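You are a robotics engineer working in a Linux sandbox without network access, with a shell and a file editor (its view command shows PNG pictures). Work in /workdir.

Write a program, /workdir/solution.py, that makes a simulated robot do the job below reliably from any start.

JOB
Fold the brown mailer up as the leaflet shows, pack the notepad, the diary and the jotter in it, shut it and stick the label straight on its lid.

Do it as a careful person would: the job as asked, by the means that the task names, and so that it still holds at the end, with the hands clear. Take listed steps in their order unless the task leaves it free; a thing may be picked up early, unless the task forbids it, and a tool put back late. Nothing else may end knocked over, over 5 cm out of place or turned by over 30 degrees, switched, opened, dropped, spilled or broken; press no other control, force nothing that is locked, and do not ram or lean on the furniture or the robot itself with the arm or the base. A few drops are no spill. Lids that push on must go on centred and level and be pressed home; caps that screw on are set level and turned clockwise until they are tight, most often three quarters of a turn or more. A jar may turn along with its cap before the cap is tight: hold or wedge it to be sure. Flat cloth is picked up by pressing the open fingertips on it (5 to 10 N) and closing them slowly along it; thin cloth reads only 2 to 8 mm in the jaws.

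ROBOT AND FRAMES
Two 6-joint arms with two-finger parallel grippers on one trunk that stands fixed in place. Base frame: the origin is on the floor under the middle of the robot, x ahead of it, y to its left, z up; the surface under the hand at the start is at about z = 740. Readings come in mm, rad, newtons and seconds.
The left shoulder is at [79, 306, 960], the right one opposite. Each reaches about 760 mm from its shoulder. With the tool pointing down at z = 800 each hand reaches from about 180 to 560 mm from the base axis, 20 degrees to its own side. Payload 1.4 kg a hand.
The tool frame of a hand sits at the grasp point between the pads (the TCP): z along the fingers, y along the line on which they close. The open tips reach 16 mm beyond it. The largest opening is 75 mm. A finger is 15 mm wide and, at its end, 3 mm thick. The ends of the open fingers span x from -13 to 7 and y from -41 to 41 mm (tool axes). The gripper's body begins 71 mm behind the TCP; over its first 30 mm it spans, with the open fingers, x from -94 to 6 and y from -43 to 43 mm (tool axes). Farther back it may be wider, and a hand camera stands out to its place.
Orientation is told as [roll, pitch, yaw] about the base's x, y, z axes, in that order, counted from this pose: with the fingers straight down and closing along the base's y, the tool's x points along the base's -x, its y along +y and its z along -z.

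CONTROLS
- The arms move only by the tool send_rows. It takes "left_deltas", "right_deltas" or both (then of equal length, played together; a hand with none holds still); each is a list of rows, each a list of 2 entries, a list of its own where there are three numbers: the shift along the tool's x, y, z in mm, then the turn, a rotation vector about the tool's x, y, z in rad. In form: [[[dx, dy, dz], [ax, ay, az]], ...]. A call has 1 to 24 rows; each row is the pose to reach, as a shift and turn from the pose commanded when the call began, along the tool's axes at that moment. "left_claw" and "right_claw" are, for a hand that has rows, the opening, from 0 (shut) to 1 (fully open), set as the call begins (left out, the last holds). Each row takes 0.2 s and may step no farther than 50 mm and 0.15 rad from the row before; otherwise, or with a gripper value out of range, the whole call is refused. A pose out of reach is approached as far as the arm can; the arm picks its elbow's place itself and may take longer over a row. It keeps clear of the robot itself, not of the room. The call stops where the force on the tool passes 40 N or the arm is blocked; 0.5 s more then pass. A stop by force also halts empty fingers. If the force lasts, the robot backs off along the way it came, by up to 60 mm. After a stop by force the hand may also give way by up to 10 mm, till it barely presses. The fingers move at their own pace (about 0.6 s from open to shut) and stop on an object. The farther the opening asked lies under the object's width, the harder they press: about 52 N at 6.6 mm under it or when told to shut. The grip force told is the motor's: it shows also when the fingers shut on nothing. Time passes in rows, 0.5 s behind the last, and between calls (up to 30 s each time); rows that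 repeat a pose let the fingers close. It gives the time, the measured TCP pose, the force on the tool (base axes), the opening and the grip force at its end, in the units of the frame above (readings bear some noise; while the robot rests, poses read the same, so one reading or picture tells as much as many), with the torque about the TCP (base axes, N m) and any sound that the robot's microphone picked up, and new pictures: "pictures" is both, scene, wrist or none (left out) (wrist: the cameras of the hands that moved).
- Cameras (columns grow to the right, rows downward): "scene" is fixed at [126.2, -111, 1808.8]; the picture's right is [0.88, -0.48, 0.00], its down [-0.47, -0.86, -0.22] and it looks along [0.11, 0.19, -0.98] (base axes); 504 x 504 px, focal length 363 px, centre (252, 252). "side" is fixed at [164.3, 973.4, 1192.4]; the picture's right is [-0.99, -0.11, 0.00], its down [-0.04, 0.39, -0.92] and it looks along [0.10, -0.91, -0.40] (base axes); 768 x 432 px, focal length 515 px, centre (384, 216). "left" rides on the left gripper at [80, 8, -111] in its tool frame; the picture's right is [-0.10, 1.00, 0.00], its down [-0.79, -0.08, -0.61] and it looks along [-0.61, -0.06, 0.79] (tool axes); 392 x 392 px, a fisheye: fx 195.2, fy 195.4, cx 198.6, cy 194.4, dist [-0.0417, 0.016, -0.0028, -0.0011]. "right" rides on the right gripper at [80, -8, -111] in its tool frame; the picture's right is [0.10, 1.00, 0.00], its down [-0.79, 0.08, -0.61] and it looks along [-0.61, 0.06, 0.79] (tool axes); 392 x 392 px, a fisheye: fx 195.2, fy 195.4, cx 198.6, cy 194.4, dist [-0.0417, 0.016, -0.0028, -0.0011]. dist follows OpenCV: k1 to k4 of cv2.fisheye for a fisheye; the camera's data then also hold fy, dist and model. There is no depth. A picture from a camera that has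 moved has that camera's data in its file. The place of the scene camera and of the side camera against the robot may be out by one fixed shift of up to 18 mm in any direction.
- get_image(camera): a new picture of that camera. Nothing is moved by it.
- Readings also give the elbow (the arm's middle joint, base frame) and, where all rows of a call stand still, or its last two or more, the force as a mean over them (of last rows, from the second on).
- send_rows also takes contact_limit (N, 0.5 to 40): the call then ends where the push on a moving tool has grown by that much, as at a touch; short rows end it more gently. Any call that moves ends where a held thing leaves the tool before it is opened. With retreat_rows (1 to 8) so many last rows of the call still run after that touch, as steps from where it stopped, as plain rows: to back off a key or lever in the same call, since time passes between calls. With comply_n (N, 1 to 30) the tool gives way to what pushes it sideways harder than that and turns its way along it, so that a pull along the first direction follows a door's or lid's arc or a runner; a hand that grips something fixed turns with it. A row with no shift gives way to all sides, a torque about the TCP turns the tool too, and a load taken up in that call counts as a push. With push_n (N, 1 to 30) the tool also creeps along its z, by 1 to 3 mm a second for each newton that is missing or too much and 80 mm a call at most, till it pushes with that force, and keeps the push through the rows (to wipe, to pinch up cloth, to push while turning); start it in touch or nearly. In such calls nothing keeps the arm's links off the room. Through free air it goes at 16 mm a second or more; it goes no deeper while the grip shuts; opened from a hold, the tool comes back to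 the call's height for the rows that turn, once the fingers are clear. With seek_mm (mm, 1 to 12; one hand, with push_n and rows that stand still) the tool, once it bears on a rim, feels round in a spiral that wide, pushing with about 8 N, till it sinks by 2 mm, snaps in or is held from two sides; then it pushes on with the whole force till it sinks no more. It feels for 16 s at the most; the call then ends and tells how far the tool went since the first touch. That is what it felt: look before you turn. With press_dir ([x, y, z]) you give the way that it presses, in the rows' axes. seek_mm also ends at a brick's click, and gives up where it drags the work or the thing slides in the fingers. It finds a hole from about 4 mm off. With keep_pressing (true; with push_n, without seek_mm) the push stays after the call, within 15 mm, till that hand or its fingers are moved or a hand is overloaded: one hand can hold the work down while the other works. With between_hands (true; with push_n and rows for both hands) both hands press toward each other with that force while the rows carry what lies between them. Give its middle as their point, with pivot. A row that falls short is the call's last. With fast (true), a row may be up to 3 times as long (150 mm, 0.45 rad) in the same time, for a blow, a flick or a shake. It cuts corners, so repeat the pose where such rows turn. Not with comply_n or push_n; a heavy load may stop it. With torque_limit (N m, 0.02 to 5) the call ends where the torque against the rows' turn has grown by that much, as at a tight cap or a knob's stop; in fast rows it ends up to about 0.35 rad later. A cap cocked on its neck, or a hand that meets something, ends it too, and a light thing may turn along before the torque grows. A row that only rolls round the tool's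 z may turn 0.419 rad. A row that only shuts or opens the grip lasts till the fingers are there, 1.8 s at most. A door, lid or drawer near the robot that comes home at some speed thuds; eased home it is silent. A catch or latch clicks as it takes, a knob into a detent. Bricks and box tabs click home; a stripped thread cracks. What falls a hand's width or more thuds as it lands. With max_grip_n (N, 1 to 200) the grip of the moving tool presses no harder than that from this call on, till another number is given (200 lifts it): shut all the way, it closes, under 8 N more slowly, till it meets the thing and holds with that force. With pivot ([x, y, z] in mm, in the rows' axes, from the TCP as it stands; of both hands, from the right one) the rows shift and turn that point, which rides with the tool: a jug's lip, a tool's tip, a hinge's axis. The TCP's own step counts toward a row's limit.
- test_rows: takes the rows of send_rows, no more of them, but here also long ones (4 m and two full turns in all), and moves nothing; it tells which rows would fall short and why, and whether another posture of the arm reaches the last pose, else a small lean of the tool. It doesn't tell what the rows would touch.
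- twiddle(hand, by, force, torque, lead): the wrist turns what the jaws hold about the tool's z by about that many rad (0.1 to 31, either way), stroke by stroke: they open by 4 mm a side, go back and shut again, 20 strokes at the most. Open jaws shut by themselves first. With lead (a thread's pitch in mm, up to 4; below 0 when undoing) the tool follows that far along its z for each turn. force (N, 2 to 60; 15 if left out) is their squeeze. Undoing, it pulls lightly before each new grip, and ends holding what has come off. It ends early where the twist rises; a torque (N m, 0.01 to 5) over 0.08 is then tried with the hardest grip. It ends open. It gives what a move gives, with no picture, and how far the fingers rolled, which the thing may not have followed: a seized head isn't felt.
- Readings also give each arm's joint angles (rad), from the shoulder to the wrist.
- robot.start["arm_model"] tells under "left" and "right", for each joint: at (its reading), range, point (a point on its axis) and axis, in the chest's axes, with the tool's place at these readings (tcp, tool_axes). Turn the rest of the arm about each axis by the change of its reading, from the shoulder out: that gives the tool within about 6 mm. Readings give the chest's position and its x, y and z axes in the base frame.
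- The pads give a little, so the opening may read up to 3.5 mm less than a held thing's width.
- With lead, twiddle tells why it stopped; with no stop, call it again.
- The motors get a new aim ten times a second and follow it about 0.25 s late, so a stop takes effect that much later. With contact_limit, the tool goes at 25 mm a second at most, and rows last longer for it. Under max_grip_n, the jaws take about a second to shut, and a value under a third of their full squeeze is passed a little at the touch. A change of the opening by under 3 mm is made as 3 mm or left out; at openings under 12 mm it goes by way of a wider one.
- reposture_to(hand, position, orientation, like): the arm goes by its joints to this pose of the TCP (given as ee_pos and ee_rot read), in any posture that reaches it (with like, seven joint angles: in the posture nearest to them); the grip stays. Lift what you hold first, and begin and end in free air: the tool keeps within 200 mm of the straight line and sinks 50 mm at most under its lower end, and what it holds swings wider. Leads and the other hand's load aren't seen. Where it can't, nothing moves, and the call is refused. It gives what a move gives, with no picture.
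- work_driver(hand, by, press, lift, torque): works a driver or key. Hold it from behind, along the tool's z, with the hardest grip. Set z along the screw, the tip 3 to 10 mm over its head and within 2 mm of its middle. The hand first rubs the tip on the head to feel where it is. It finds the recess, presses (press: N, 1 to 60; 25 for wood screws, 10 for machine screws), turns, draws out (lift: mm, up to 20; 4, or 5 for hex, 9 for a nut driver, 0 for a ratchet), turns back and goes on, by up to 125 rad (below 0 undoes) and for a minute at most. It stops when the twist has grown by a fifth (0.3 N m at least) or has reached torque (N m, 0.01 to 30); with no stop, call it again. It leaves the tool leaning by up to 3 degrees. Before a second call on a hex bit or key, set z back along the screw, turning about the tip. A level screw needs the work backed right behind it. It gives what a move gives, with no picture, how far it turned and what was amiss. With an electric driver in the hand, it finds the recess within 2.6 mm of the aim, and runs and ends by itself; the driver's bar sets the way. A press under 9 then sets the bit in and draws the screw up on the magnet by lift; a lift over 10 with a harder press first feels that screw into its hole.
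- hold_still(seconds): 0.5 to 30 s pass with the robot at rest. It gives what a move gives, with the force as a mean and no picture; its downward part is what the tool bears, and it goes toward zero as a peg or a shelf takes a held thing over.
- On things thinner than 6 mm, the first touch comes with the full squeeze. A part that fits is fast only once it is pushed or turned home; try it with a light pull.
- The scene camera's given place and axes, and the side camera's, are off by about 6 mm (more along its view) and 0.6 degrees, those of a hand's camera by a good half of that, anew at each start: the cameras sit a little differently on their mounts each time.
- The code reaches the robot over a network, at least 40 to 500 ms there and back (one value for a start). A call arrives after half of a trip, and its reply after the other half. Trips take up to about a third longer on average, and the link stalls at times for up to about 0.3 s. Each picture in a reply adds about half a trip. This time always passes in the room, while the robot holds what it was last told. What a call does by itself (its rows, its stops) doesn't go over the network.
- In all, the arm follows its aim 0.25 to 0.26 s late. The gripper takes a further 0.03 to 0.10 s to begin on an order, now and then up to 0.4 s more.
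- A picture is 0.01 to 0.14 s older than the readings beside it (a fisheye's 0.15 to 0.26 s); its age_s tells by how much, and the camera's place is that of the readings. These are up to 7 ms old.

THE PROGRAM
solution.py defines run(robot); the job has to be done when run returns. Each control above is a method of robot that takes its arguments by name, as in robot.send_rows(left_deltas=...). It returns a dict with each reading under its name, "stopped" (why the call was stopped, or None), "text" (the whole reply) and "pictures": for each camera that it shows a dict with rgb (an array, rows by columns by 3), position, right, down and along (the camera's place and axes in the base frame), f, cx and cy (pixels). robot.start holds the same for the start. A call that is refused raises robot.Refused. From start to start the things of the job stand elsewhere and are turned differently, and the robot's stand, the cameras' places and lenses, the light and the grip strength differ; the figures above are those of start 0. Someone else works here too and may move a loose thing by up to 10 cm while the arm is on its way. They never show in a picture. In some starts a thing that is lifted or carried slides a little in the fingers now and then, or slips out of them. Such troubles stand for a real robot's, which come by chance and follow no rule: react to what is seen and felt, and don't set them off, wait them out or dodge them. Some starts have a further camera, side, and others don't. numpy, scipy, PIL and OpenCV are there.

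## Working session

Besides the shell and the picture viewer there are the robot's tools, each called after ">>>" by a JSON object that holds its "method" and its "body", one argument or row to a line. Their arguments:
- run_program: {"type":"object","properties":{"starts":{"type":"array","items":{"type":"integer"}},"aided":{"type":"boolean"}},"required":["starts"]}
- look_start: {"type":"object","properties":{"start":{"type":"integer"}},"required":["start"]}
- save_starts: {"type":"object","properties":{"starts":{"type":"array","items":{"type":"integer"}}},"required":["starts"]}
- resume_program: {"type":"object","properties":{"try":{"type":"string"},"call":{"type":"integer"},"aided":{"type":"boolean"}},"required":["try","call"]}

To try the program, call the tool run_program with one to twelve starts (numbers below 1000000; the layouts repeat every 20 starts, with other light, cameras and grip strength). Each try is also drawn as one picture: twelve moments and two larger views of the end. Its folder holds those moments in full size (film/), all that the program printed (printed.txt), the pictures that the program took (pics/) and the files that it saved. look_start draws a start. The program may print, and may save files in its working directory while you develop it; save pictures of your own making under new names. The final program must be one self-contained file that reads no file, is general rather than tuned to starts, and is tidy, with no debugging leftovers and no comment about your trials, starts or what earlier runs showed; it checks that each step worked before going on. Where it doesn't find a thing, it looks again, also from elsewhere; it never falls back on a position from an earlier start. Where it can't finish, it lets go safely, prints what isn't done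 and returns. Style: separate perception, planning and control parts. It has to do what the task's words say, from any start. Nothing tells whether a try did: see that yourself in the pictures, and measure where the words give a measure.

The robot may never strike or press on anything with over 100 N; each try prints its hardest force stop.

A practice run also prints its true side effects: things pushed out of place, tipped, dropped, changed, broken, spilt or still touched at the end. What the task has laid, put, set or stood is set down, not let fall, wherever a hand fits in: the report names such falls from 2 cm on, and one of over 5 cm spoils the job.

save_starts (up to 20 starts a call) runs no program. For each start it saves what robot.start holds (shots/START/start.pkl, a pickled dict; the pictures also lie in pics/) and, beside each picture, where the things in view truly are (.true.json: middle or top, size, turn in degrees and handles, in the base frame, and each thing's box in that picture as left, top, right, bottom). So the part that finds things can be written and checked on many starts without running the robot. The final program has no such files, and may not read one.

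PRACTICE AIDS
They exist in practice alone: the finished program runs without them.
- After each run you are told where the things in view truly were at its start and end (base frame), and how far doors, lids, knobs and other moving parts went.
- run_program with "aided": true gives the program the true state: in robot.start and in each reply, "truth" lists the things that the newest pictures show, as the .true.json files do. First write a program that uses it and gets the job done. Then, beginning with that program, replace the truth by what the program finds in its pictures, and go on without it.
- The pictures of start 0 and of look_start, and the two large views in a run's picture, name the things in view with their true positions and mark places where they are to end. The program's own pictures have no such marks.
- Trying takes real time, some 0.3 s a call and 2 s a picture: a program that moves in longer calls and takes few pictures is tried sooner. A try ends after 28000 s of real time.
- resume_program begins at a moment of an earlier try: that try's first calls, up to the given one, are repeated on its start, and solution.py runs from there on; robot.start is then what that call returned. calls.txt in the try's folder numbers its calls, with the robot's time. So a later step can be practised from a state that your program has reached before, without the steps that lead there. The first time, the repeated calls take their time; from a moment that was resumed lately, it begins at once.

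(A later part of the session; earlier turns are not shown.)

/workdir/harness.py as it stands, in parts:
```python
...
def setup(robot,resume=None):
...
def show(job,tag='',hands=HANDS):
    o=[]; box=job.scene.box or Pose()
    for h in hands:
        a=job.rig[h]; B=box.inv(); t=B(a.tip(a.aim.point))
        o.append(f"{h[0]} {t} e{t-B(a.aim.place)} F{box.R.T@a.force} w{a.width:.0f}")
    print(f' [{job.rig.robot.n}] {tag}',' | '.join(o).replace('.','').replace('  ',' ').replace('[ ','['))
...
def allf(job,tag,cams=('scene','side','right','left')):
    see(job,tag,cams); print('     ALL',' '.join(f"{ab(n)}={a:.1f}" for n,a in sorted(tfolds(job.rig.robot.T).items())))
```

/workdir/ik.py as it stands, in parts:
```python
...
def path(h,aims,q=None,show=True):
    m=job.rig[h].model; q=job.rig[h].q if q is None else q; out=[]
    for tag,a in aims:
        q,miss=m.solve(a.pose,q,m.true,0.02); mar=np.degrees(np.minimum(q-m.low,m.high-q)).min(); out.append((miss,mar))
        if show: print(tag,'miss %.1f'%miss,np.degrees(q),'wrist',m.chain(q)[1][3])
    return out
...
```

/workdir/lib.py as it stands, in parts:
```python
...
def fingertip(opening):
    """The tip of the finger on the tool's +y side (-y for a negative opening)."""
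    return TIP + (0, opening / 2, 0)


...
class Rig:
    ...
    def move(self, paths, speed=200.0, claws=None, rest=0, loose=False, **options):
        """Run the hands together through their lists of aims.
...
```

>>> {"method": "resume_program", "body": {
  "try": "148_start77",
  "call": 248,
  "aided": true
}}

```text
start 77: the program ran to its end; ended at 449 s after 73 calls; force stops 0; side effects: order box lid is still touched; order box left dust is still touched; picture: runs/151_start77/film.png
truly, at the start (base frame, mm): brown mailer middle [413.0, 83.0, 741.0], turned -108.0 degrees; notepad middle [314.0, 399.0, 748.0], turned 102.0 degrees; brown mailer inside top [416.0, 82.0, 743.0], turned -108.0 degrees; diary middle [488.0, 427.0, 748.0], turned 89.0 degrees; jotter middle [627.0, 350.0, 748.0], turned -63.0 degrees; label middle [421.0, -219.0, 815.0], turned -97.0 degrees; brown mailer left front ear middle [370.0, 235.0, 741.0], turned to -0.0 degrees (shut 90.0, open 0.0); brown mailer right front ear middle [290.0, -15.0, 741.0], turned to -0.0 degrees (shut 90.0, open 0.0); brown mailer front wall middle [329.0, 110.0, 741.0], turned to 0.0 degrees (shut 90.0, open 0.0); brown mailer right wall top middle [361.0, -78.0, 741.0], turned to 0.0 degrees (shut 90.0, open 0.0); brown mailer right outer wall middle [370.0, -47.0, 741.0], turned to 0.0 degrees (shut 90.0, open 0.0); brown mailer right inner wall middle [351.0, -108.0, 741.0], turned to 0.0 degrees (shut 90.0, open 0.0); brown mailer left outer wall middle [455.0, 214.0, 741.0], turned to 0.0 degrees (shut 90.0, open 0.0); brown mailer left wall top middle [465.0, 245.0, 741.0], turned to 0.0 degrees (shut 90.0, open 0.0); brown mailer left inner wall middle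 [474.0, 275.0, 741.0], turned to 0.0 degrees (shut 90.0, open 0.0); brown mailer right back ear middle [455.0, -68.0, 741.0], turned to 0.0 degrees (shut 90.0, open 0.0)
truly, at the end (base frame, mm): brown mailer middle [392.0, 157.0, 741.0], turned -87.0 degrees; notepad middle [314.0, 431.0, 748.0], turned 103.0 degrees; brown mailer inside top [396.0, 157.0, 743.0], turned -87.0 degrees; jotter middle [470.0, 564.0, 748.0], turned -70.0 degrees; label middle [421.0, -219.0, 815.0], turned -97.0 degrees; brown mailer left lid wing middle [444.0, 277.0, 858.0], turned to 3.6 degrees (shut 90.0, open 0.0); brown mailer right wall top middle [397.0, 52.0, 799.0], turned to 94.9 degrees (shut 90.0, open 0.0); brown mailer right inner wall middle [397.0, 55.0, 770.0], turned to 85.5 degrees (shut 90.0, open 0.0); brown mailer right outer wall middle [397.0, 48.0, 771.0], turned to 89.6 degrees (shut 90.0, open 0.0); brown mailer right lid wing middle [457.0, 41.0, 858.0], turned to -1.4 degrees (shut 90.0, open 0.0); brown mailer left back ear middle [419.0, 263.0, 769.0], turned to 89.3 degrees (shut 90.0, open 0.0); brown mailer lid middle [451.0, 159.0, 857.0], turned to -1.8 degrees (shut 90.0, open 0.0); brown mailer front wall middle [333.0, 154.0, 770.0], turned to 90.5 degrees (shut 90.0, open 0.0); brown mailer tuck flap middle [452.0, 159.0, 940.0], turned to 0.0 degrees (shut 90.0, open 0.0); brown mailer back wall middle [450.0, 159.0, 771.0], turned to 91.1 degrees (shut 90.0, open 0.0); brown mailer left front ear middle [354.0, 260.0, 769.0], turned to 88.9 degrees (shut 90.0, open 0.0)
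truly, parts that move: brown mailer left front ear turns from 90 (shut) to 0 (open) degrees: -0 at the start, -0 to 88.9 on the way, 88.9 at the end; brown mailer right front ear turns from 90 (shut) to 0 (open) degrees: -0 at the start, -0 to 89.8 on the way, 89.6 at the end; brown mailer front wall turns from 90 (shut) to 0 (open) degrees: 0 at the start, 0 to 90.6 on the way, 90.5 at the end; brown mailer right wall top turns from 90 (shut) to 0 (open) degrees: 0 at the start, 0 to 94.9 on the way, 94.9 at the end; brown mailer right outer wall turns from 90 (shut) to 0 (open) degrees: 0 at the start, 0 to 90.3 on the way, 89.6 at the end; brown mailer right inner wall turns from 90 (shut) to 0 (open) degrees: 0 at the start, 0 to 112 on the way, 85.5 at the end; brown mailer left outer wall turns from 90 (shut) to 0 (open) degrees: 0 at the start, 0 to 0 on the way, 0 at the end; brown mailer left wall top turns from 90 (shut) to 0 (open) degrees: 0 at the start, 0 to 0 on the way, 0 at the end
```

```bash
cd /workdir && tail -n +17 runs/151*/log.txt | cut -c1-170
```

```text
   [275] : heard: click, click
 [275]  l [55 78 101] e[-10  5 -8] F[3 1 19] w2 | r [-10 -103  59] e[-1 0 -2] F[2 0 10] w0
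  [279] press (386,155,2) Ri=99 Rt=80   
     ALL back=91.0 front=90.5 Lbe=89.4 Lfe=88.9 Lw=3.6 lid=-1.6 Ri=98.9 Ro=89.6 Rt=80.3 Rw=-1.5 tuck=0.0
 [281]  l [55 78 101] e[-10  5 -8] F[4 1 19] w2 | r [-10 -103  58] e[0 -1 -1] F[1 2 18] w0
  [285] press (386,155,2)    
     ALL back=91.0 front=90.5 Lbe=89.4 Lfe=88.9 Lw=3.6 lid=-1.6 Ri=98.8 Ro=89.6 Rt=80.3 Rw=-1.4 tuck=0.0
 [287]  l [55 78 101] e[-10  5 -8] F[3 0 19] w2 | r [-12 -105  55] e[-1 -1 -2] F[1 2 23] w0
  [291] press (386,155,2)    
     ALL back=91.0 front=90.5 Lbe=89.4 Lfe=88.9 Lw=3.6 lid=-1.6 Ri=97.4 Ro=89.6 Rt=81.8 Rw=-1.4 tuck=0.0
 [292]  l [55 78 102] e[-10  5 -8] F[4 1 19] w2 | r [-13 -107  71] e[-2 -4 -7] F[-0 1 -3] w0
  [296] lifted (386,155,2)    
     ALL back=91.0 front=90.5 Lbe=89.4 Lfe=88.9 Lw=3.6 lid=-1.7 Ri=97.4 Ro=89.6 Rt=81.8 Rw=-1.4 tuck=0.0
 [298]  l [55 78 102] e[-10  5 -8] F[3 -0 18] w2 | r [-8 -102  61] e[-0 0 3] F[1 2 3] w0
 [300]  l [55 78 102] e[-10  5 -8] F[4 -0 19] w2 | r [-10 -100  60] e[-2 1 -2] F[1 0 8] w0
  [304] press (385,155,3)    
     ALL back=91.1 front=90.5 Lbe=89.3 Lfe=88.9 Lw=3.6 lid=-1.7 Ri=97.4 Ro=89.6 Rt=81.8 Rw=-1.4 tuck=0.0
 [306]  l [55 78 102] e[-10  5 -8] F[4 1 18] w2 | r [-12 -100  56] e[-2 1 -4] F[1 2 21] w0
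  [310] press (385,155,3) Ri=88 Rt=92   
     ALL back=91.1 front=90.5 Lbe=89.3 Lfe=88.9 Lw=3.6 lid=-1.7 Ri=88.1 Ro=89.6 Rt=92.4 Rw=-1.4 tuck=0.0
 [312]  l [55 78 101] e[-10  5 -8] F[3 2 19] w2 | r [-13 -103  50] e[-1 -3 -6] F[-2 -2 28] w0
  [316] press (385,155,3) Ri=86   
     ALL back=91.1 front=90.5 Lbe=89.3 Lfe=88.9 Lw=3.6 lid=-1.7 Ri=85.5 Ro=89.6 Rt=94.9 Rw=-1.4 tuck=0.0
 [317]  l [55 78 102] e[-11  5 -8] F[4 1 19] w2 | r [-16 -103  69] e[-4 -3 -8] F[2 2 -2] w0
  [321] lifted (385,155,3)    
     ALL back=91.1 front=90.5 Lbe=89.3 Lfe=88.9 Lw=3.6 lid=-1.8 Ri=85.5 Ro=89.6 Rt=94.9 Rw=-1.4 tuck=0.0
[{'axis': [-1.0, -0.05, 0.0], 'centre': [397.0, 52.0, 799.0], 'moves': 'turns', 'name': 'brown mailer right wall top', 'now': 94.9, 'pivot': [397.0, 48.0, 800.0], 'shut_o
 {'axis': [-1.0, -0.05, 0.0],
  'centre': [397.0, 55.0, 770.0],
  'handles': [[397.0, 55.0, 750.0]],
  'moves': 'turns',
  'name': 'brown mailer right inner wall',
  'now': 85.5,
  'pivot': [397.0, 55.0, 799.0],
  'shut_open': [90.0, 0.0]},
 {'axis': [-1.0, -0.05, 0.0], 'centre': [397.0, 48.0, 771.0], 'moves': 'turns', 'name': 'brown mailer right outer wall', 'now': 89.6, 'pivot': [397.0, 48.0, 742.0], 'shut
 {'axis': [-1.0, -0.05, 0.0], 'centre': [397.0, 52.0, 799.0], 'moves': 'turns', 'name': 'brown mailer right wall top', 'now': 94.9, 'pivot': [397.0, 48.0, 800.0], 'shut_o
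END
```

```bash
cd /workdir && cat > solution.py <<'E'
import sys; sys.path.insert(0,'/workdir'); from harness import *
@guard
def run(robot):
    job=setup(robot,('148_start77',268))
    w=job(BoxFolder); rig=job.rig
    lean = np.interp(w.box.p[0], (372, 390), (22, 30)); upright=(0,lean,0); hand=R; finger=fingertip(-60)
    allf(job,'lifted')
    tucking = [w.aim(hand, (-8, 75, 32), upright, (0, 2, -3), finger), w.aim(hand, (-8, 76, 25), upright, (0, 2, -2), finger)]
    rig.move({hand: w.aim(hand, (-8, 75, 80), upright, point=finger)}, claws={hand: 60}, rest=2); show(job); allf(job,'over')
    rig.move({hand: tucking}, speed=80); show(job); allf(job,'tuck')
    rig.move({hand: w.aim(hand, (-8, 105, 22), upright)}, claws={hand: 0}, rest=5, max_grip_n=200); show(job); allf(job,'pinch')
E
```

```text
(no output)
```

>>> {"method": "resume_program", "body": {
  "try": "148_start77",
  "call": 268,
  "aided": true
}}

```text
start 77: the program ran to its end; ended at 437 s after 19 calls; force stops 0; side effects: order box right front ear is still touched; order box lid is still touched; order box left dust is still touched; order box right inner is still touched; picture: runs/152_start77/film.png
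truly, at the start (base frame, mm): brown mailer middle [413.0, 83.0, 741.0], turned -108.0 degrees; notepad middle [314.0, 399.0, 748.0], turned 102.0 degrees; brown mailer inside top [416.0, 82.0, 743.0], turned -108.0 degrees; diary middle [488.0, 427.0, 748.0], turned 89.0 degrees; jotter middle [627.0, 350.0, 748.0], turned -63.0 degrees; label middle [421.0, -219.0, 815.0], turned -97.0 degrees; brown mailer left front ear middle [370.0, 235.0, 741.0], turned to -0.0 degrees (shut 90.0, open 0.0); brown mailer right front ear middle [290.0, -15.0, 741.0], turned to -0.0 degrees (shut 90.0, open 0.0); brown mailer front wall middle [329.0, 110.0, 741.0], turned to 0.0 degrees (shut 90.0, open 0.0); brown mailer right wall top middle [361.0, -78.0, 741.0], turned to 0.0 degrees (shut 90.0, open 0.0); brown mailer right outer wall middle [370.0, -47.0, 741.0], turned to 0.0 degrees (shut 90.0, open 0.0); brown mailer right inner wall middle [351.0, -108.0, 741.0], turned to 0.0 degrees (shut 90.0, open 0.0); brown mailer left outer wall middle [455.0, 214.0, 741.0], turned to 0.0 degrees (shut 90.0, open 0.0); brown mailer left wall top middle [465.0, 245.0, 741.0], turned to 0.0 degrees (shut 90.0, open 0.0); brown mailer left inner wall middle [474.0, 275.0, 741.0], turned to 0.0 degrees (shut 90.0, open 0.0); brown mailer right back ear middle [455.0, -68.0, 741.0], turned to 0.0 degrees (shut 90.0, open 0.0)
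truly, at the end (base frame, mm): brown mailer middle [390.0, 154.0, 745.0], turned -86.0 degrees; notepad middle [314.0, 431.0, 748.0], turned 103.0 degrees; diary middle [488.0, 427.0, 748.0], turned 89.0 degrees; jotter middle [470.0, 564.0, 748.0], turned -70.0 degrees; label middle [421.0, -219.0, 815.0], turned -97.0 degrees; brown mailer right front ear middle [363.0, 43.0, 776.0], turned to 77.8 degrees (shut 90.0, open 0.0); brown mailer left lid wing middle [443.0, 280.0, 858.0], turned to 3.7 degrees (shut 90.0, open 0.0); brown mailer right inner wall middle [399.0, 13.0, 761.0], turned to 76.8 degrees (shut 90.0, open 0.0); brown mailer right outer wall middle [399.0, 18.0, 745.0], turned to -8.4 degrees (shut 90.0, open 0.0); brown mailer right back ear middle [430.0, 52.0, 776.0], turned to 87.9 degrees (shut 90.0, open 0.0); brown mailer right wall top middle [400.0, -12.0, 745.0], turned to 82.7 degrees (shut 90.0, open 0.0); brown mailer left back ear middle [417.0, 262.0, 770.0], turned to 89.3 degrees (shut 90.0, open 0.0); brown mailer lid middle [451.0, 162.0, 860.0], turned to -0.1 degrees (shut 90.0, open 0.0); brown mailer right lid wing middle [459.0, 44.0, 865.0], turned to -1.4 degrees (shut 90.0, open 0.0); brown mailer tuck flap middle [453.0, 165.0, 943.0], turned to 0.0 degrees (shut 90.0, open 0.0); brown mailer back wall middle [449.0, 159.0, 774.0], turned to 88.7 degrees (shut 90.0, open 0.0)
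truly, parts that move: brown mailer left front ear turns from 90 (shut) to 0 (open) degrees: -0 at the start, -0 to -0 on the way, -0 at the end; brown mailer right front ear turns from 90 (shut) to 0 (open) degrees: -0 at the start, -0 to 89.7 on the way, 77.8 at the end; brown mailer front wall turns from 90 (shut) to 0 (open) degrees: 0 at the start, 0 to 90.7 on the way, 90.7 at the end; brown mailer right wall top turns from 90 (shut) to 0 (open) degrees: 0 at the start, 0 to 82.7 on the way, 82.7 at the end; brown mailer right outer wall turns from 90 (shut) to 0 (open) degrees: 0 at the start, -8.4 to 90.2 on the way, -8.4 at the end; brown mailer right inner wall turns from 90 (shut) to 0 (open) degrees: 0 at the start, 0 to 112.6 on the way, 76.8 at the end; brown mailer left outer wall turns from 90 (shut) to 0 (open) degrees: 0 at the start, 0 to 0 on the way, 0 at the end; brown mailer left wall top turns from 90 (shut) to 0 (open) degrees: 0 at the start, 0 to 0 on the way, 0 at the end
```

```bash
cd /workdir && cat runs/152*/log.txt | cut -c1-170; ls runs/152*/pics | grep '^p.*png' | tr '\n' ' '
```

```text
resumed at 268 off 0.4
  [272] lifted (383,155,2) Ri=72 Rt=42 ERR(4,0,1)  
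     ALL back=90.7 Lbe=89.4 Lw=3.9 lid=-1.7 Rbe=87.9 Rfe=87.9 Ri=72.2 Ro=36.9 Rt=42.2 Rw=-1.4 tuck=0.0
 [273]  l [55 77 101] e[-10  4 -8] F[3 0 20] w2 | r [-8 -77 77] e[-0 -2 -3] F[3 2 -2] w60
  [277] over (384,153,3) Ri=66 Ro=40 Rt=39 ERR(3,1,-0)  
     ALL back=88.8 Lbe=89.3 Lw=3.2 lid=-0.1 Rbe=87.9 Rfe=87.9 Ri=66.0 Ro=40.5 Rt=38.9 Rw=-1.4 tuck=0.0
 [278]  l [55 77 102] e[-11  4 -8] F[3 -0 18] w2 | r [-11 -101  15] e[-3 -25 -10] F[3 3 2] w60
  [282] tuck (384,153,3) Ri=88 Ro=-0 Rt=51 ERR(4,1,0)  
     ALL Lbe=89.3 Lw=3.3 lid=-0.1 Rbe=87.9 Rfe=87.9 Ri=88.5 Ro=-0.0 Rt=50.9 Rw=-1.4 tuck=0.0
 [283]  l [54 80 102] e[-11  7 -7] F[2 2 19] w2 | r [-11 -129  23] e[-3 -24  1] F[-4 -2 6] w25
  [287] pinch (383,153,3) Rfe=78 Ri=77 Ro=-8 Rt=82 ERR(4,2,-0)  
     ALL back=88.7 Lbe=89.3 Lw=3.7 lid=-0.1 Rbe=87.9 Rfe=77.7 Ri=77.2 Ro=-8.4 Rt=82.3 Rw=-1.4 tuck=0.0
END
p269_lifted_scene.png p270_lifted_side.png p271_lifted_right.png p272_lifted_left.png p274_over_scene.png p275_over_side.png p276_over_right.png p277_over_left.png p279_tuck_scene.png p280_tuck_side.png p281_tuck_right.png p282_tuck_left.png p284_pinch_scene.png p285_pinch_side.png p286_pinch_right.png p287_pinch_left.png 
```

```bash
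cd /workdir && sed -n '/^def track/,/^def cover/p;/^class Scene/,$p' src/d_scene.py; sed -n '/^def fit_edges/,$p' src/c_vision.py
```

```text
def track(pictures, play, box, angles, changed, travel, locked=()):
    """The mailer's pose and angles (its creases and its "tilt"), starting from what they are thought to be.

    play: how far each camera may be from its pose (mm); changed: the angles that may be far from what is
    thought; travel: how far the mailer may have slid (mm); locked: the angles that cannot change.  Also gives
    the share of the outline in view that was matched.
    """
    def overlap(place, values):
        return SHAPE.overlap(pictures, tipped(place, values["tilt"]), values)

    def best(options, costs):
        return options[int(np.argmax([overlap(*option) - cost for option, cost in zip(options, costs)]))]

    expected = dict(angles)
    for step in (8.0, 4.0):
        for name in changed:
            coarse = np.arange(*ANGLE_RANGES[name.split()[-1]], step)
            values = np.r_[angles[name], coarse if step > 4 else angles[name] + vec(-8, -4, 4, 8)]
            box, angles = best([(box, {**angles, name: v}) for v in values], np.abs(values - expected[name]))
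        for axis in np.diag([1, 1, 0.3]):
            shifts = np.linspace(-1, 1, 9) * travel * step / 8
            box, angles = best([(box @ Pose(d * axis * (1, 1, 0), rz(d * axis[2])), angles) for d in shifts],
                               4 * np.abs(shifts))

    names = [name for name, angle in angles.items() if name in changed or angle and name not in locked]
    sigmas = np.r_[6, 6, 2, [6 if name in changed else 3 for name in names], np.outer(play, [1] * 3 + [0.2] * 3).ravel()]

    def fitted(x):
        return box @ Pose((x[0], x[1], 0), rz(x[2])), {**angles, **{n: angles[n] + a for n, a in zip(names, x[3:])}}

    def state(x):
        place, values = fitted(x)
        moved = [p.pose @ nudge(d) for p, d in zip(pictures, x[3 + len(names):].reshape(-1, 6))]
        return moved, tipped(place, values["tilt"]), values

    x, _, matched, drawn = fit_edges(pictures, state, sigmas, [8, 5, 3, 2])
    return *fitted(x), matched / max(drawn, 1)


# ---- Books, label and free table ---------------------------------------------

BOOKS = ("notepad", "diary", "jotter")
BOOK = vec(90, 56, 16)
LABEL = vec(90, 62)
FEEDER = vec(118, 120, 75)
FEEDER_OFFSET = 39.0                # from the label's middle to the feeder's, along the label


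def whiteness(picture):
    """How much white each pixel has, and how much the table has where there is no glare."""
    white = picture.smooth.min(2)
    return white, np.median(white[picture.table]) if picture.table.any() else 255.0


def cover(picture, book):
class Scene:
    """What is known of the things on the table, kept up to date from the cameras."""

    def __init__(self, rig):
        self.rig = rig
        self.calibration = self.box = self.label = self.table = None
        self.folds = dict.fromkeys([*CREASES, "tilt"], 0.0)
        self.books, self.locked = {}, set()
        self.packed, self.labelled = 0, False

    @property
    def feeder(self):
        """The pose of the feeder's middle."""
        return self.label @ Pose((FEEDER_OFFSET, 0, -FEEDER[2] / 2))

    def lock(self, angles):
        self.folds.update(angles)
        self.locked.update(angles)

    def look(self, *cameras):
        pictures = [self.rig.picture(camera) for camera in cameras]
        for picture in pictures:
            if self.calibration:
                picture.pose = self.calibration.camera(picture)
            if self.table:
                picture.evidence[~self.table.backdrop(picture)] *= 0.1
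        return pictures

    def locate(self, expected=None, doubtful=False):
        """Find the mailer again.

        expected: the likely values of the angles that have just been worked on; doubtful: whether they are as
        likely to be as they were.
        """
        expected = expected or {}
        pictures = self.look("scene", *HANDS)
        play = [0.5] + [1.5 + 0.1 * np.linalg.norm(self.rig[hand].aim.force) for hand in HANDS]
        guesses = [{**self.folds, **expected}] + [self.folds] * doubtful

        def fits(box):
            return [track(pictures, play, box, folds, expected, 24, self.locked) for folds in guesses]

        found = fits(self.box)
        if max(fit[2] for fit in found) < 0.3:
            found += fits(track(pictures, play, self.box, guesses[-1], (), 110, self.locked)[0])
        self.box, self.folds, self.match = max(found, key=lambda fit: fit[2])
        if self.folds["tilt"] < 4:
            self.folds["tilt"] = 0.0
def fit_edges(pictures, state, sigmas, reaches, start=None):
    """Fit parameters so that the mailer's drawn outline lies on its edges in the pictures.

    state(x) gives (camera poses, the mailer's pose, crease angles); the prior on x is zero
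    with these sigmas.  Returns x, its covariance and the share of the outline that was matched.
    """
    sigmas = np.asarray(sigmas, float)
    x = np.zeros(len(sigmas)) if start is None else np.array(start, float)
    for reach in reaches:
        cameras, pose, folds = state(x)
        matches, drawn = [], 0
        for picture, camera in zip(pictures, cameras):
            index, face, pixel, normal = silhouette(picture, camera, pose, folds)
            offset = card_edges(picture, pixel, normal, reach) if len(index) else np.zeros(0)
            ok = np.isfinite(offset)
            matches.append((index[ok], face[ok], pixel[ok] + offset[ok, None] * normal[ok], normal[ok]))
            drawn += len(index)

        def residuals(y):
            cams, place, angles = state(y)
            faces = SHAPE.edges(place, angles)[0]
            return np.concatenate([np.einsum("nk,nk->n", p.project(faces[i, f], c) - target, n)
                                   for p, c, (i, f, target, n) in zip(pictures, cams, matches)])

        r = residuals(x)
        nudges = np.diag(sigmas * 1e-3)
        J = np.column_stack([(residuals(x + d) - r) * 1e3 for d in nudges])
        step, scale = np.zeros(len(x)), max(0.6, reach / 4)
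        for _ in range(8):
            weight = 0.5 / scale ** 2 / (1 + ((r + J @ step) / scale) ** 2) ** 2
            H = J.T @ (J * weight[:, None]) + np.eye(len(x))
            step = -np.linalg.solve(H, J.T @ (weight * r) + x / sigmas)
        x = x + step * sigmas
    matched = np.sum(np.abs(r + J @ step) < 1.2)
    return x, np.linalg.inv(H) * np.outer(sigmas, sigmas), matched, drawn
```

```bash
cd /workdir && cp -r src src_bak_148 && grep -n "locate(" src/*.py | grep -v "locate()" ; sed -n '/^def die_cut/,/^PANELS/p' src/a_geometry.py; grep -n "ANGLE_RANGES =" -A3 src/*.py; cat src/j_lid.py
```

```text
src/d_scene.py:314:    def locate(self, expected=None, doubtful=False):
src/g_worker.py:195:                self.scene.locate(expected, doubtful=True)
src/g_worker.py:197:                self.scene.locate(expected)
src/g_worker.py:213:            self.scene.locate({crease: self.folds[crease] for crease in creases if crease not in self.scene.locked})
src/h_folder.py:75:            self.scene.locate({name: self.folds[name] for name in watched})
src/h_folder.py:84:        self.scene.locate({"back": 85, "left wing": 0})
src/h_folder.py:97:            self.scene.locate({"back": 90})
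src/h_folder.py:101:        self.scene.locate({name: walls[name] for name in watched})
src/h_folder.py:187:        self.scene.locate({"front": 99, "tilt": 0})
src/h_folder.py:192:        self.scene.locate({"front": 90})
src/h_folder.py:243:            self.scene.locate({"back": self.folds["back"]})
src/h_folder.py:358:        self.scene.locate({f"{hand} outer": self.folds[f"{hand} outer"]})
src/j_lid.py:7:        self.scene.locate({"lid": self.folds["lid"]})
src/j_lid.py:16:        self.scene.locate({"left wing": 102, "right wing": 102, "tuck": self.folds["tuck"], "lid": 1})
src/k_label.py:128:        self.scene.locate({"lid": 90})
def die_cut():
    """name -> (parent, a point of its crease, the crease's axis, outline), parents first."""
    panels = {
        "floor": (None, None, None, both_sides([(-59, 108.2), (59, 108.2)])),
        "front": ("floor", (-59, 0), (0, 1),
                  both_sides([(-106.5, 0.01), (-107.8, 5), (-111.5, 8.7), (-116.5, 10), (-116.5, 105), (-59, 105)])),
        "back": ("floor", (59, 0), (0, -1), both_sides([(59, 105), (117, 105)])),
        "lid": ("back", (117, 0), (0, -1), both_sides([(117, 97.5), (231, 97.5)])),
        "tuck": ("lid", (231, 0), (0, -1), both_sides([(231, 92.5)] + arc(263.5, 72.5, 20, 90, 0))),
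    }
    ear = [(61.5, 105), (61.5, 155), (65, 159.5), (100, 159.5), (114, 135), (115, 105)]
    flaps = {
        "front ear": ("front", 105, [(-u, v) for u, v in ear]),
        "back ear": ("back", 105, ear),
        "outer": ("floor", 108.2, [(-59, 108.2), (-59, 166.3), (59, 166.3), (59, 108.2)]),
        "top": ("outer", 166.3, [(-56, 166.3), (-56, 173.2), (56, 173.2), (56, 166.3)]),
        "inner": ("top", 173.2, [(-56, 173.2), (-53, 228.5), (53, 228.5), (56, 173.2)]),
        "wing": ("lid", 97.5, [(119.5, 97.5), (125, 113), (135, 126), (150, 137), (169, 146), (207.5, 146),
                               (225, 97.5)]),
    }
    for hand, s in SIDE.items():
        for name, (parent, v, outline) in flaps.items():
            parent = f"{hand} {parent}" if parent in flaps else parent
            panels[f"{hand} {name}"] = (parent, (0, s * v), (s, 0), [(a, s * b) for a, b in outline])
    return panels


PANELS = die_cut()
src/d_scene.py:94:ANGLE_RANGES = {"tilt": (0, 70), "front": (0, 125), "back": (0, 105), "ear": (-64, 115), "outer": (0, 97), "top": (0, 100),
src/d_scene.py-95-                "inner": (0, 110), "lid": (-8, 100), "wing": (-24, 125), "tuck": (0, 125)}
src/d_scene.py-96-
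src/d_scene.py-97-


class LidCloser(Worker):
    """Folds the lid's tuck flap and wings and shuts the lid with all three inside."""

    def fold_flaps(self):
        self.scene.locate({"lid": self.folds["lid"]})
        self.keep_box_in_place()
        self.repeat("the lid is not caught", LEFT, lambda: self.pinch_lid(LEFT), lambda: self.pinches(LEFT) or self.pinches(LEFT, 2))
        self.fold("tuck", 60, RIGHT, lambda: self.fold_tuck(RIGHT), {"tuck": 74})
        for hand in (RIGHT, LEFT):
            self.repeat(f"the {hand} wing does not fold", hand, lambda: self.fold_wing(hand), lambda: self.pinches(hand, 2))
            self.folds[f"{hand} wing"] = 172.0
            self.leave_lid(OTHER[hand])
        self.leave_lid(LEFT)
        self.scene.locate({"left wing": 102, "right wing": 102, "tuck": self.folds["tuck"], "lid": 1})

    def shut(self):
        def attempt():
            self.hold_rim(LEFT)
            self.swing_lid_down(RIGHT)
            self.let_go(LEFT, 0, 60)

        self.fold("lid", 82, RIGHT, attempt, {"lid": 90})
        self.scene.lock(dict.fromkeys(("lid", "tuck", "left wing", "right wing"), 90.0))

    def at_lid_edge(self, hand, u, v, force=NO_FORCE, opening=0.0, z=106):
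        """The fork from the side at the upright lid, closing along u, its webs turned away from the tuck flap."""
        return self.aim(hand, (u, v, z), (90, 0, 48), force, fingertip(opening))

    def pinch_lid(self, hand):
        rig = self.rig
        self.travel(hand, self.at_lid_edge(hand, 30, 200, z=160), claws={hand: 40})
        rig.move({hand: [self.at_lid_edge(hand, 57, 165, z=130), self.at_lid_edge(hand, 58, 80)]}, speed=120)
        rig.grip(hand, 0, 5, max_grip_n=200)
        rig.move({hand: self.at_lid_edge(hand, 58, 80, (0, 0, -12))}, rest=1)

    def fold_tuck(self, hand):
        """Crease the tuck flap and swing it over with one finger.

        It is left short of square, for it is its spring against the front wall that keeps the lid shut.
        """
        rig, hinge, opening = self.rig, vec(59, 0, 173.5), 64

        def on(angle, push, gap, radius):
            backward, _, radial = ry(-angle).T
            return self.aim(hand, hinge + (0, -5, 0) + radius * radial + gap * backward, (-90, 0, 45), -push * backward,
                            fingertip(-opening))

        def held(angle, radius=20):
            return self.aim(hand, hinge + (0, -5, radius), (-90, 0, 32), frame=self.box @ about(hinge, ry(-angle)))

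        self.travel(hand, self.aim(hand, (20, 150, 230), (-90, 10, 50)), claws={hand: 45})
        if self.folds["tuck"] < 25:
            rig.move({hand: self.aim(hand, (50, 40, 245), (-90, 5, 45))})
            rig.move({hand: held(0)}, speed=100)
            rig.grip(hand, 0, 4, max_grip_n=200)
            rig.move({hand: [held(angle) for angle in (30, 60, 82)]}, rest=1)
            rig.move({hand: held(45)})
            rig.grip(hand, 30, 2)
        rig.move({hand: [held(45, 70), self.by(hand, on(45, 0, 25, 34), (0, 10, 25))]}, claws={hand: opening})
        rig.move(self.braced(hand, [on(*step) for step in (
            (45, 0, 14, 34), (50, 3, 4, 34), (75, 7, 3, 32), (100, 7.5, 2, 30), (125, 7.5, 2, 30))]), speed=60, rest=1)
        back = [on(*step) for step in ((100, 2, 4, 30), (70, 0, 8, 32), (45, 0, 25, 34))]
        rig.move(self.braced(hand, back + [self.by(hand, back[-1], (0, 30, 25))]), speed=100, rest=1)

    def fold_wing(self, hand):
        """Swing the wing round with one finger, then squeeze it flat on the lid and keep hold of both."""
        rig, opening = self.rig, 64

        def on(angle, push, gap):
            backward, radial, _ = rz(angle).T
            u, v, _ = vec(59, 97.5, 0) + np.interp(angle, (0, 50, 140), (35, 32, 29)) * radial + gap * backward
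            return self.at_lid_edge(hand, u, v, -push * backward, opening)

        if rig[hand].aim.force.any():
            self.leave_lid(hand)
        elif self.here(hand)[2] > 170:
            rig.move({hand: self.aim(hand, (20, 170, 215), (-60, 5, 45))})
        self.travel(hand, self.at_lid_edge(hand, 20, 190, opening=opening, z=150), claws={hand: opening})
        rig.move({hand: [self.at_lid_edge(hand, 80, v, opening=opening, z=z) for v, z in ((168, 125), (134, 106))]}, speed=120)
        rig.move(self.braced(hand, [on(*step) for step in (
            (0, 0, 8), (25, 3.5, 4), (50, 4.5, 2), (75, 4.5, 2), (100, 4, 2), (125, 3.5, 2), (140, 3, 2))]), speed=80, rest=1)
        rig.move(self.braced(hand, [self.at_lid_edge(hand, 56, 72)]), claws={hand: 0}, rest=5, max_grip_n=200)
        rig.move({hand: self.at_lid_edge(hand, 56, 72, (0, 0, -8))}, rest=1)

    def leave_lid(self, hand):
        self.rig.move({hand: self.rig[hand].aim.relaxed()})
        self.rig.move({hand: [self.at_lid_edge(hand, 42, 78), self.at_lid_edge(hand, 38, 100),
                              self.at_lid_edge(hand, 38, 165, z=135)]}, claws={hand: 64}, speed=120)

    def hold_rim(self, hand):
        self.rig.move({hand: [self.aim(hand, (10, 170, 130), (0, 0, 60)), self.aim(hand, (15, 103, 90), (0, 0, 64))]},
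                      claws={hand: 0})
        self.hold(hand, (15, 102, 64), (0, 0, 64), 18)

    def swing_lid_down(self, hand):
        """Press the tuck flap against the wings, and take that corner down into the box wedged in the fork."""
        rig, hinge, start = self.rig, vec(59, 10, 59.5), max(self.folds["lid"], 0.0)

        def lean(lid):
            return np.interp(lid, (25, 70), (0, 22))

        def on_tuck(lid, tuck, radius, gap, opening, push=0.0, slant=0.0, inward=25):
            backward, _, radial = ry(-lid - tuck).T
            place = hinge + 114 * ry(-lid)[:, 2] + radius * radial + gap * backward
            return self.aim(hand, place, (-90, lean(lid), inward), push * ry(-lid - tuck - slant)[:, 2], fingertip(-opening))

        def on_lid(lid, forward, opening, push):
            backward, _, radial = ry(-lid).T
            return self.aim(hand, hinge + 70 * radial + 2 * backward, (-90, forward, 25), (0, 0, -push), fingertip(opening))

        self.travel(hand, self.aim(hand, (20, 190, 230), (-90, 0, 40)), claws={hand: 54})
        rig.move({hand: on_tuck(start, 35, 40, 15, 54, inward=35).shifted((0, 0, 20))})
        rig.move(self.braced(hand, [on_tuck(start, tuck, 40, gap, 54, push, 75) for tuck, gap, push in (
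            (45, 10, 0), (70, 3, 2), (95, 2, 4.5), (118, 2, 5.5))]), speed=60, rest=1)
        rig.move(self.braced(hand, [on_tuck(lid, 116, min(40, 47 * np.cos(np.radians(lid - lean(lid))) - 2), 1.5, 42, 6, 32)
                                    for lid in np.linspace(start, 76, 8)]), claws={hand: 42}, speed=50, rest=1, loose=True)
        rig.move(self.braced(hand, [on_lid(82, 5, 50, 7)]), claws={hand: 50}, rest=1, loose=True)
        rig.move(self.braced(hand, [on_lid(90, 0, FULL_OPENING, push) for push in (8, 16)]), claws={hand: FULL_OPENING}, rest=1, loose=True)
        self.lift_off([hand], 90)
```

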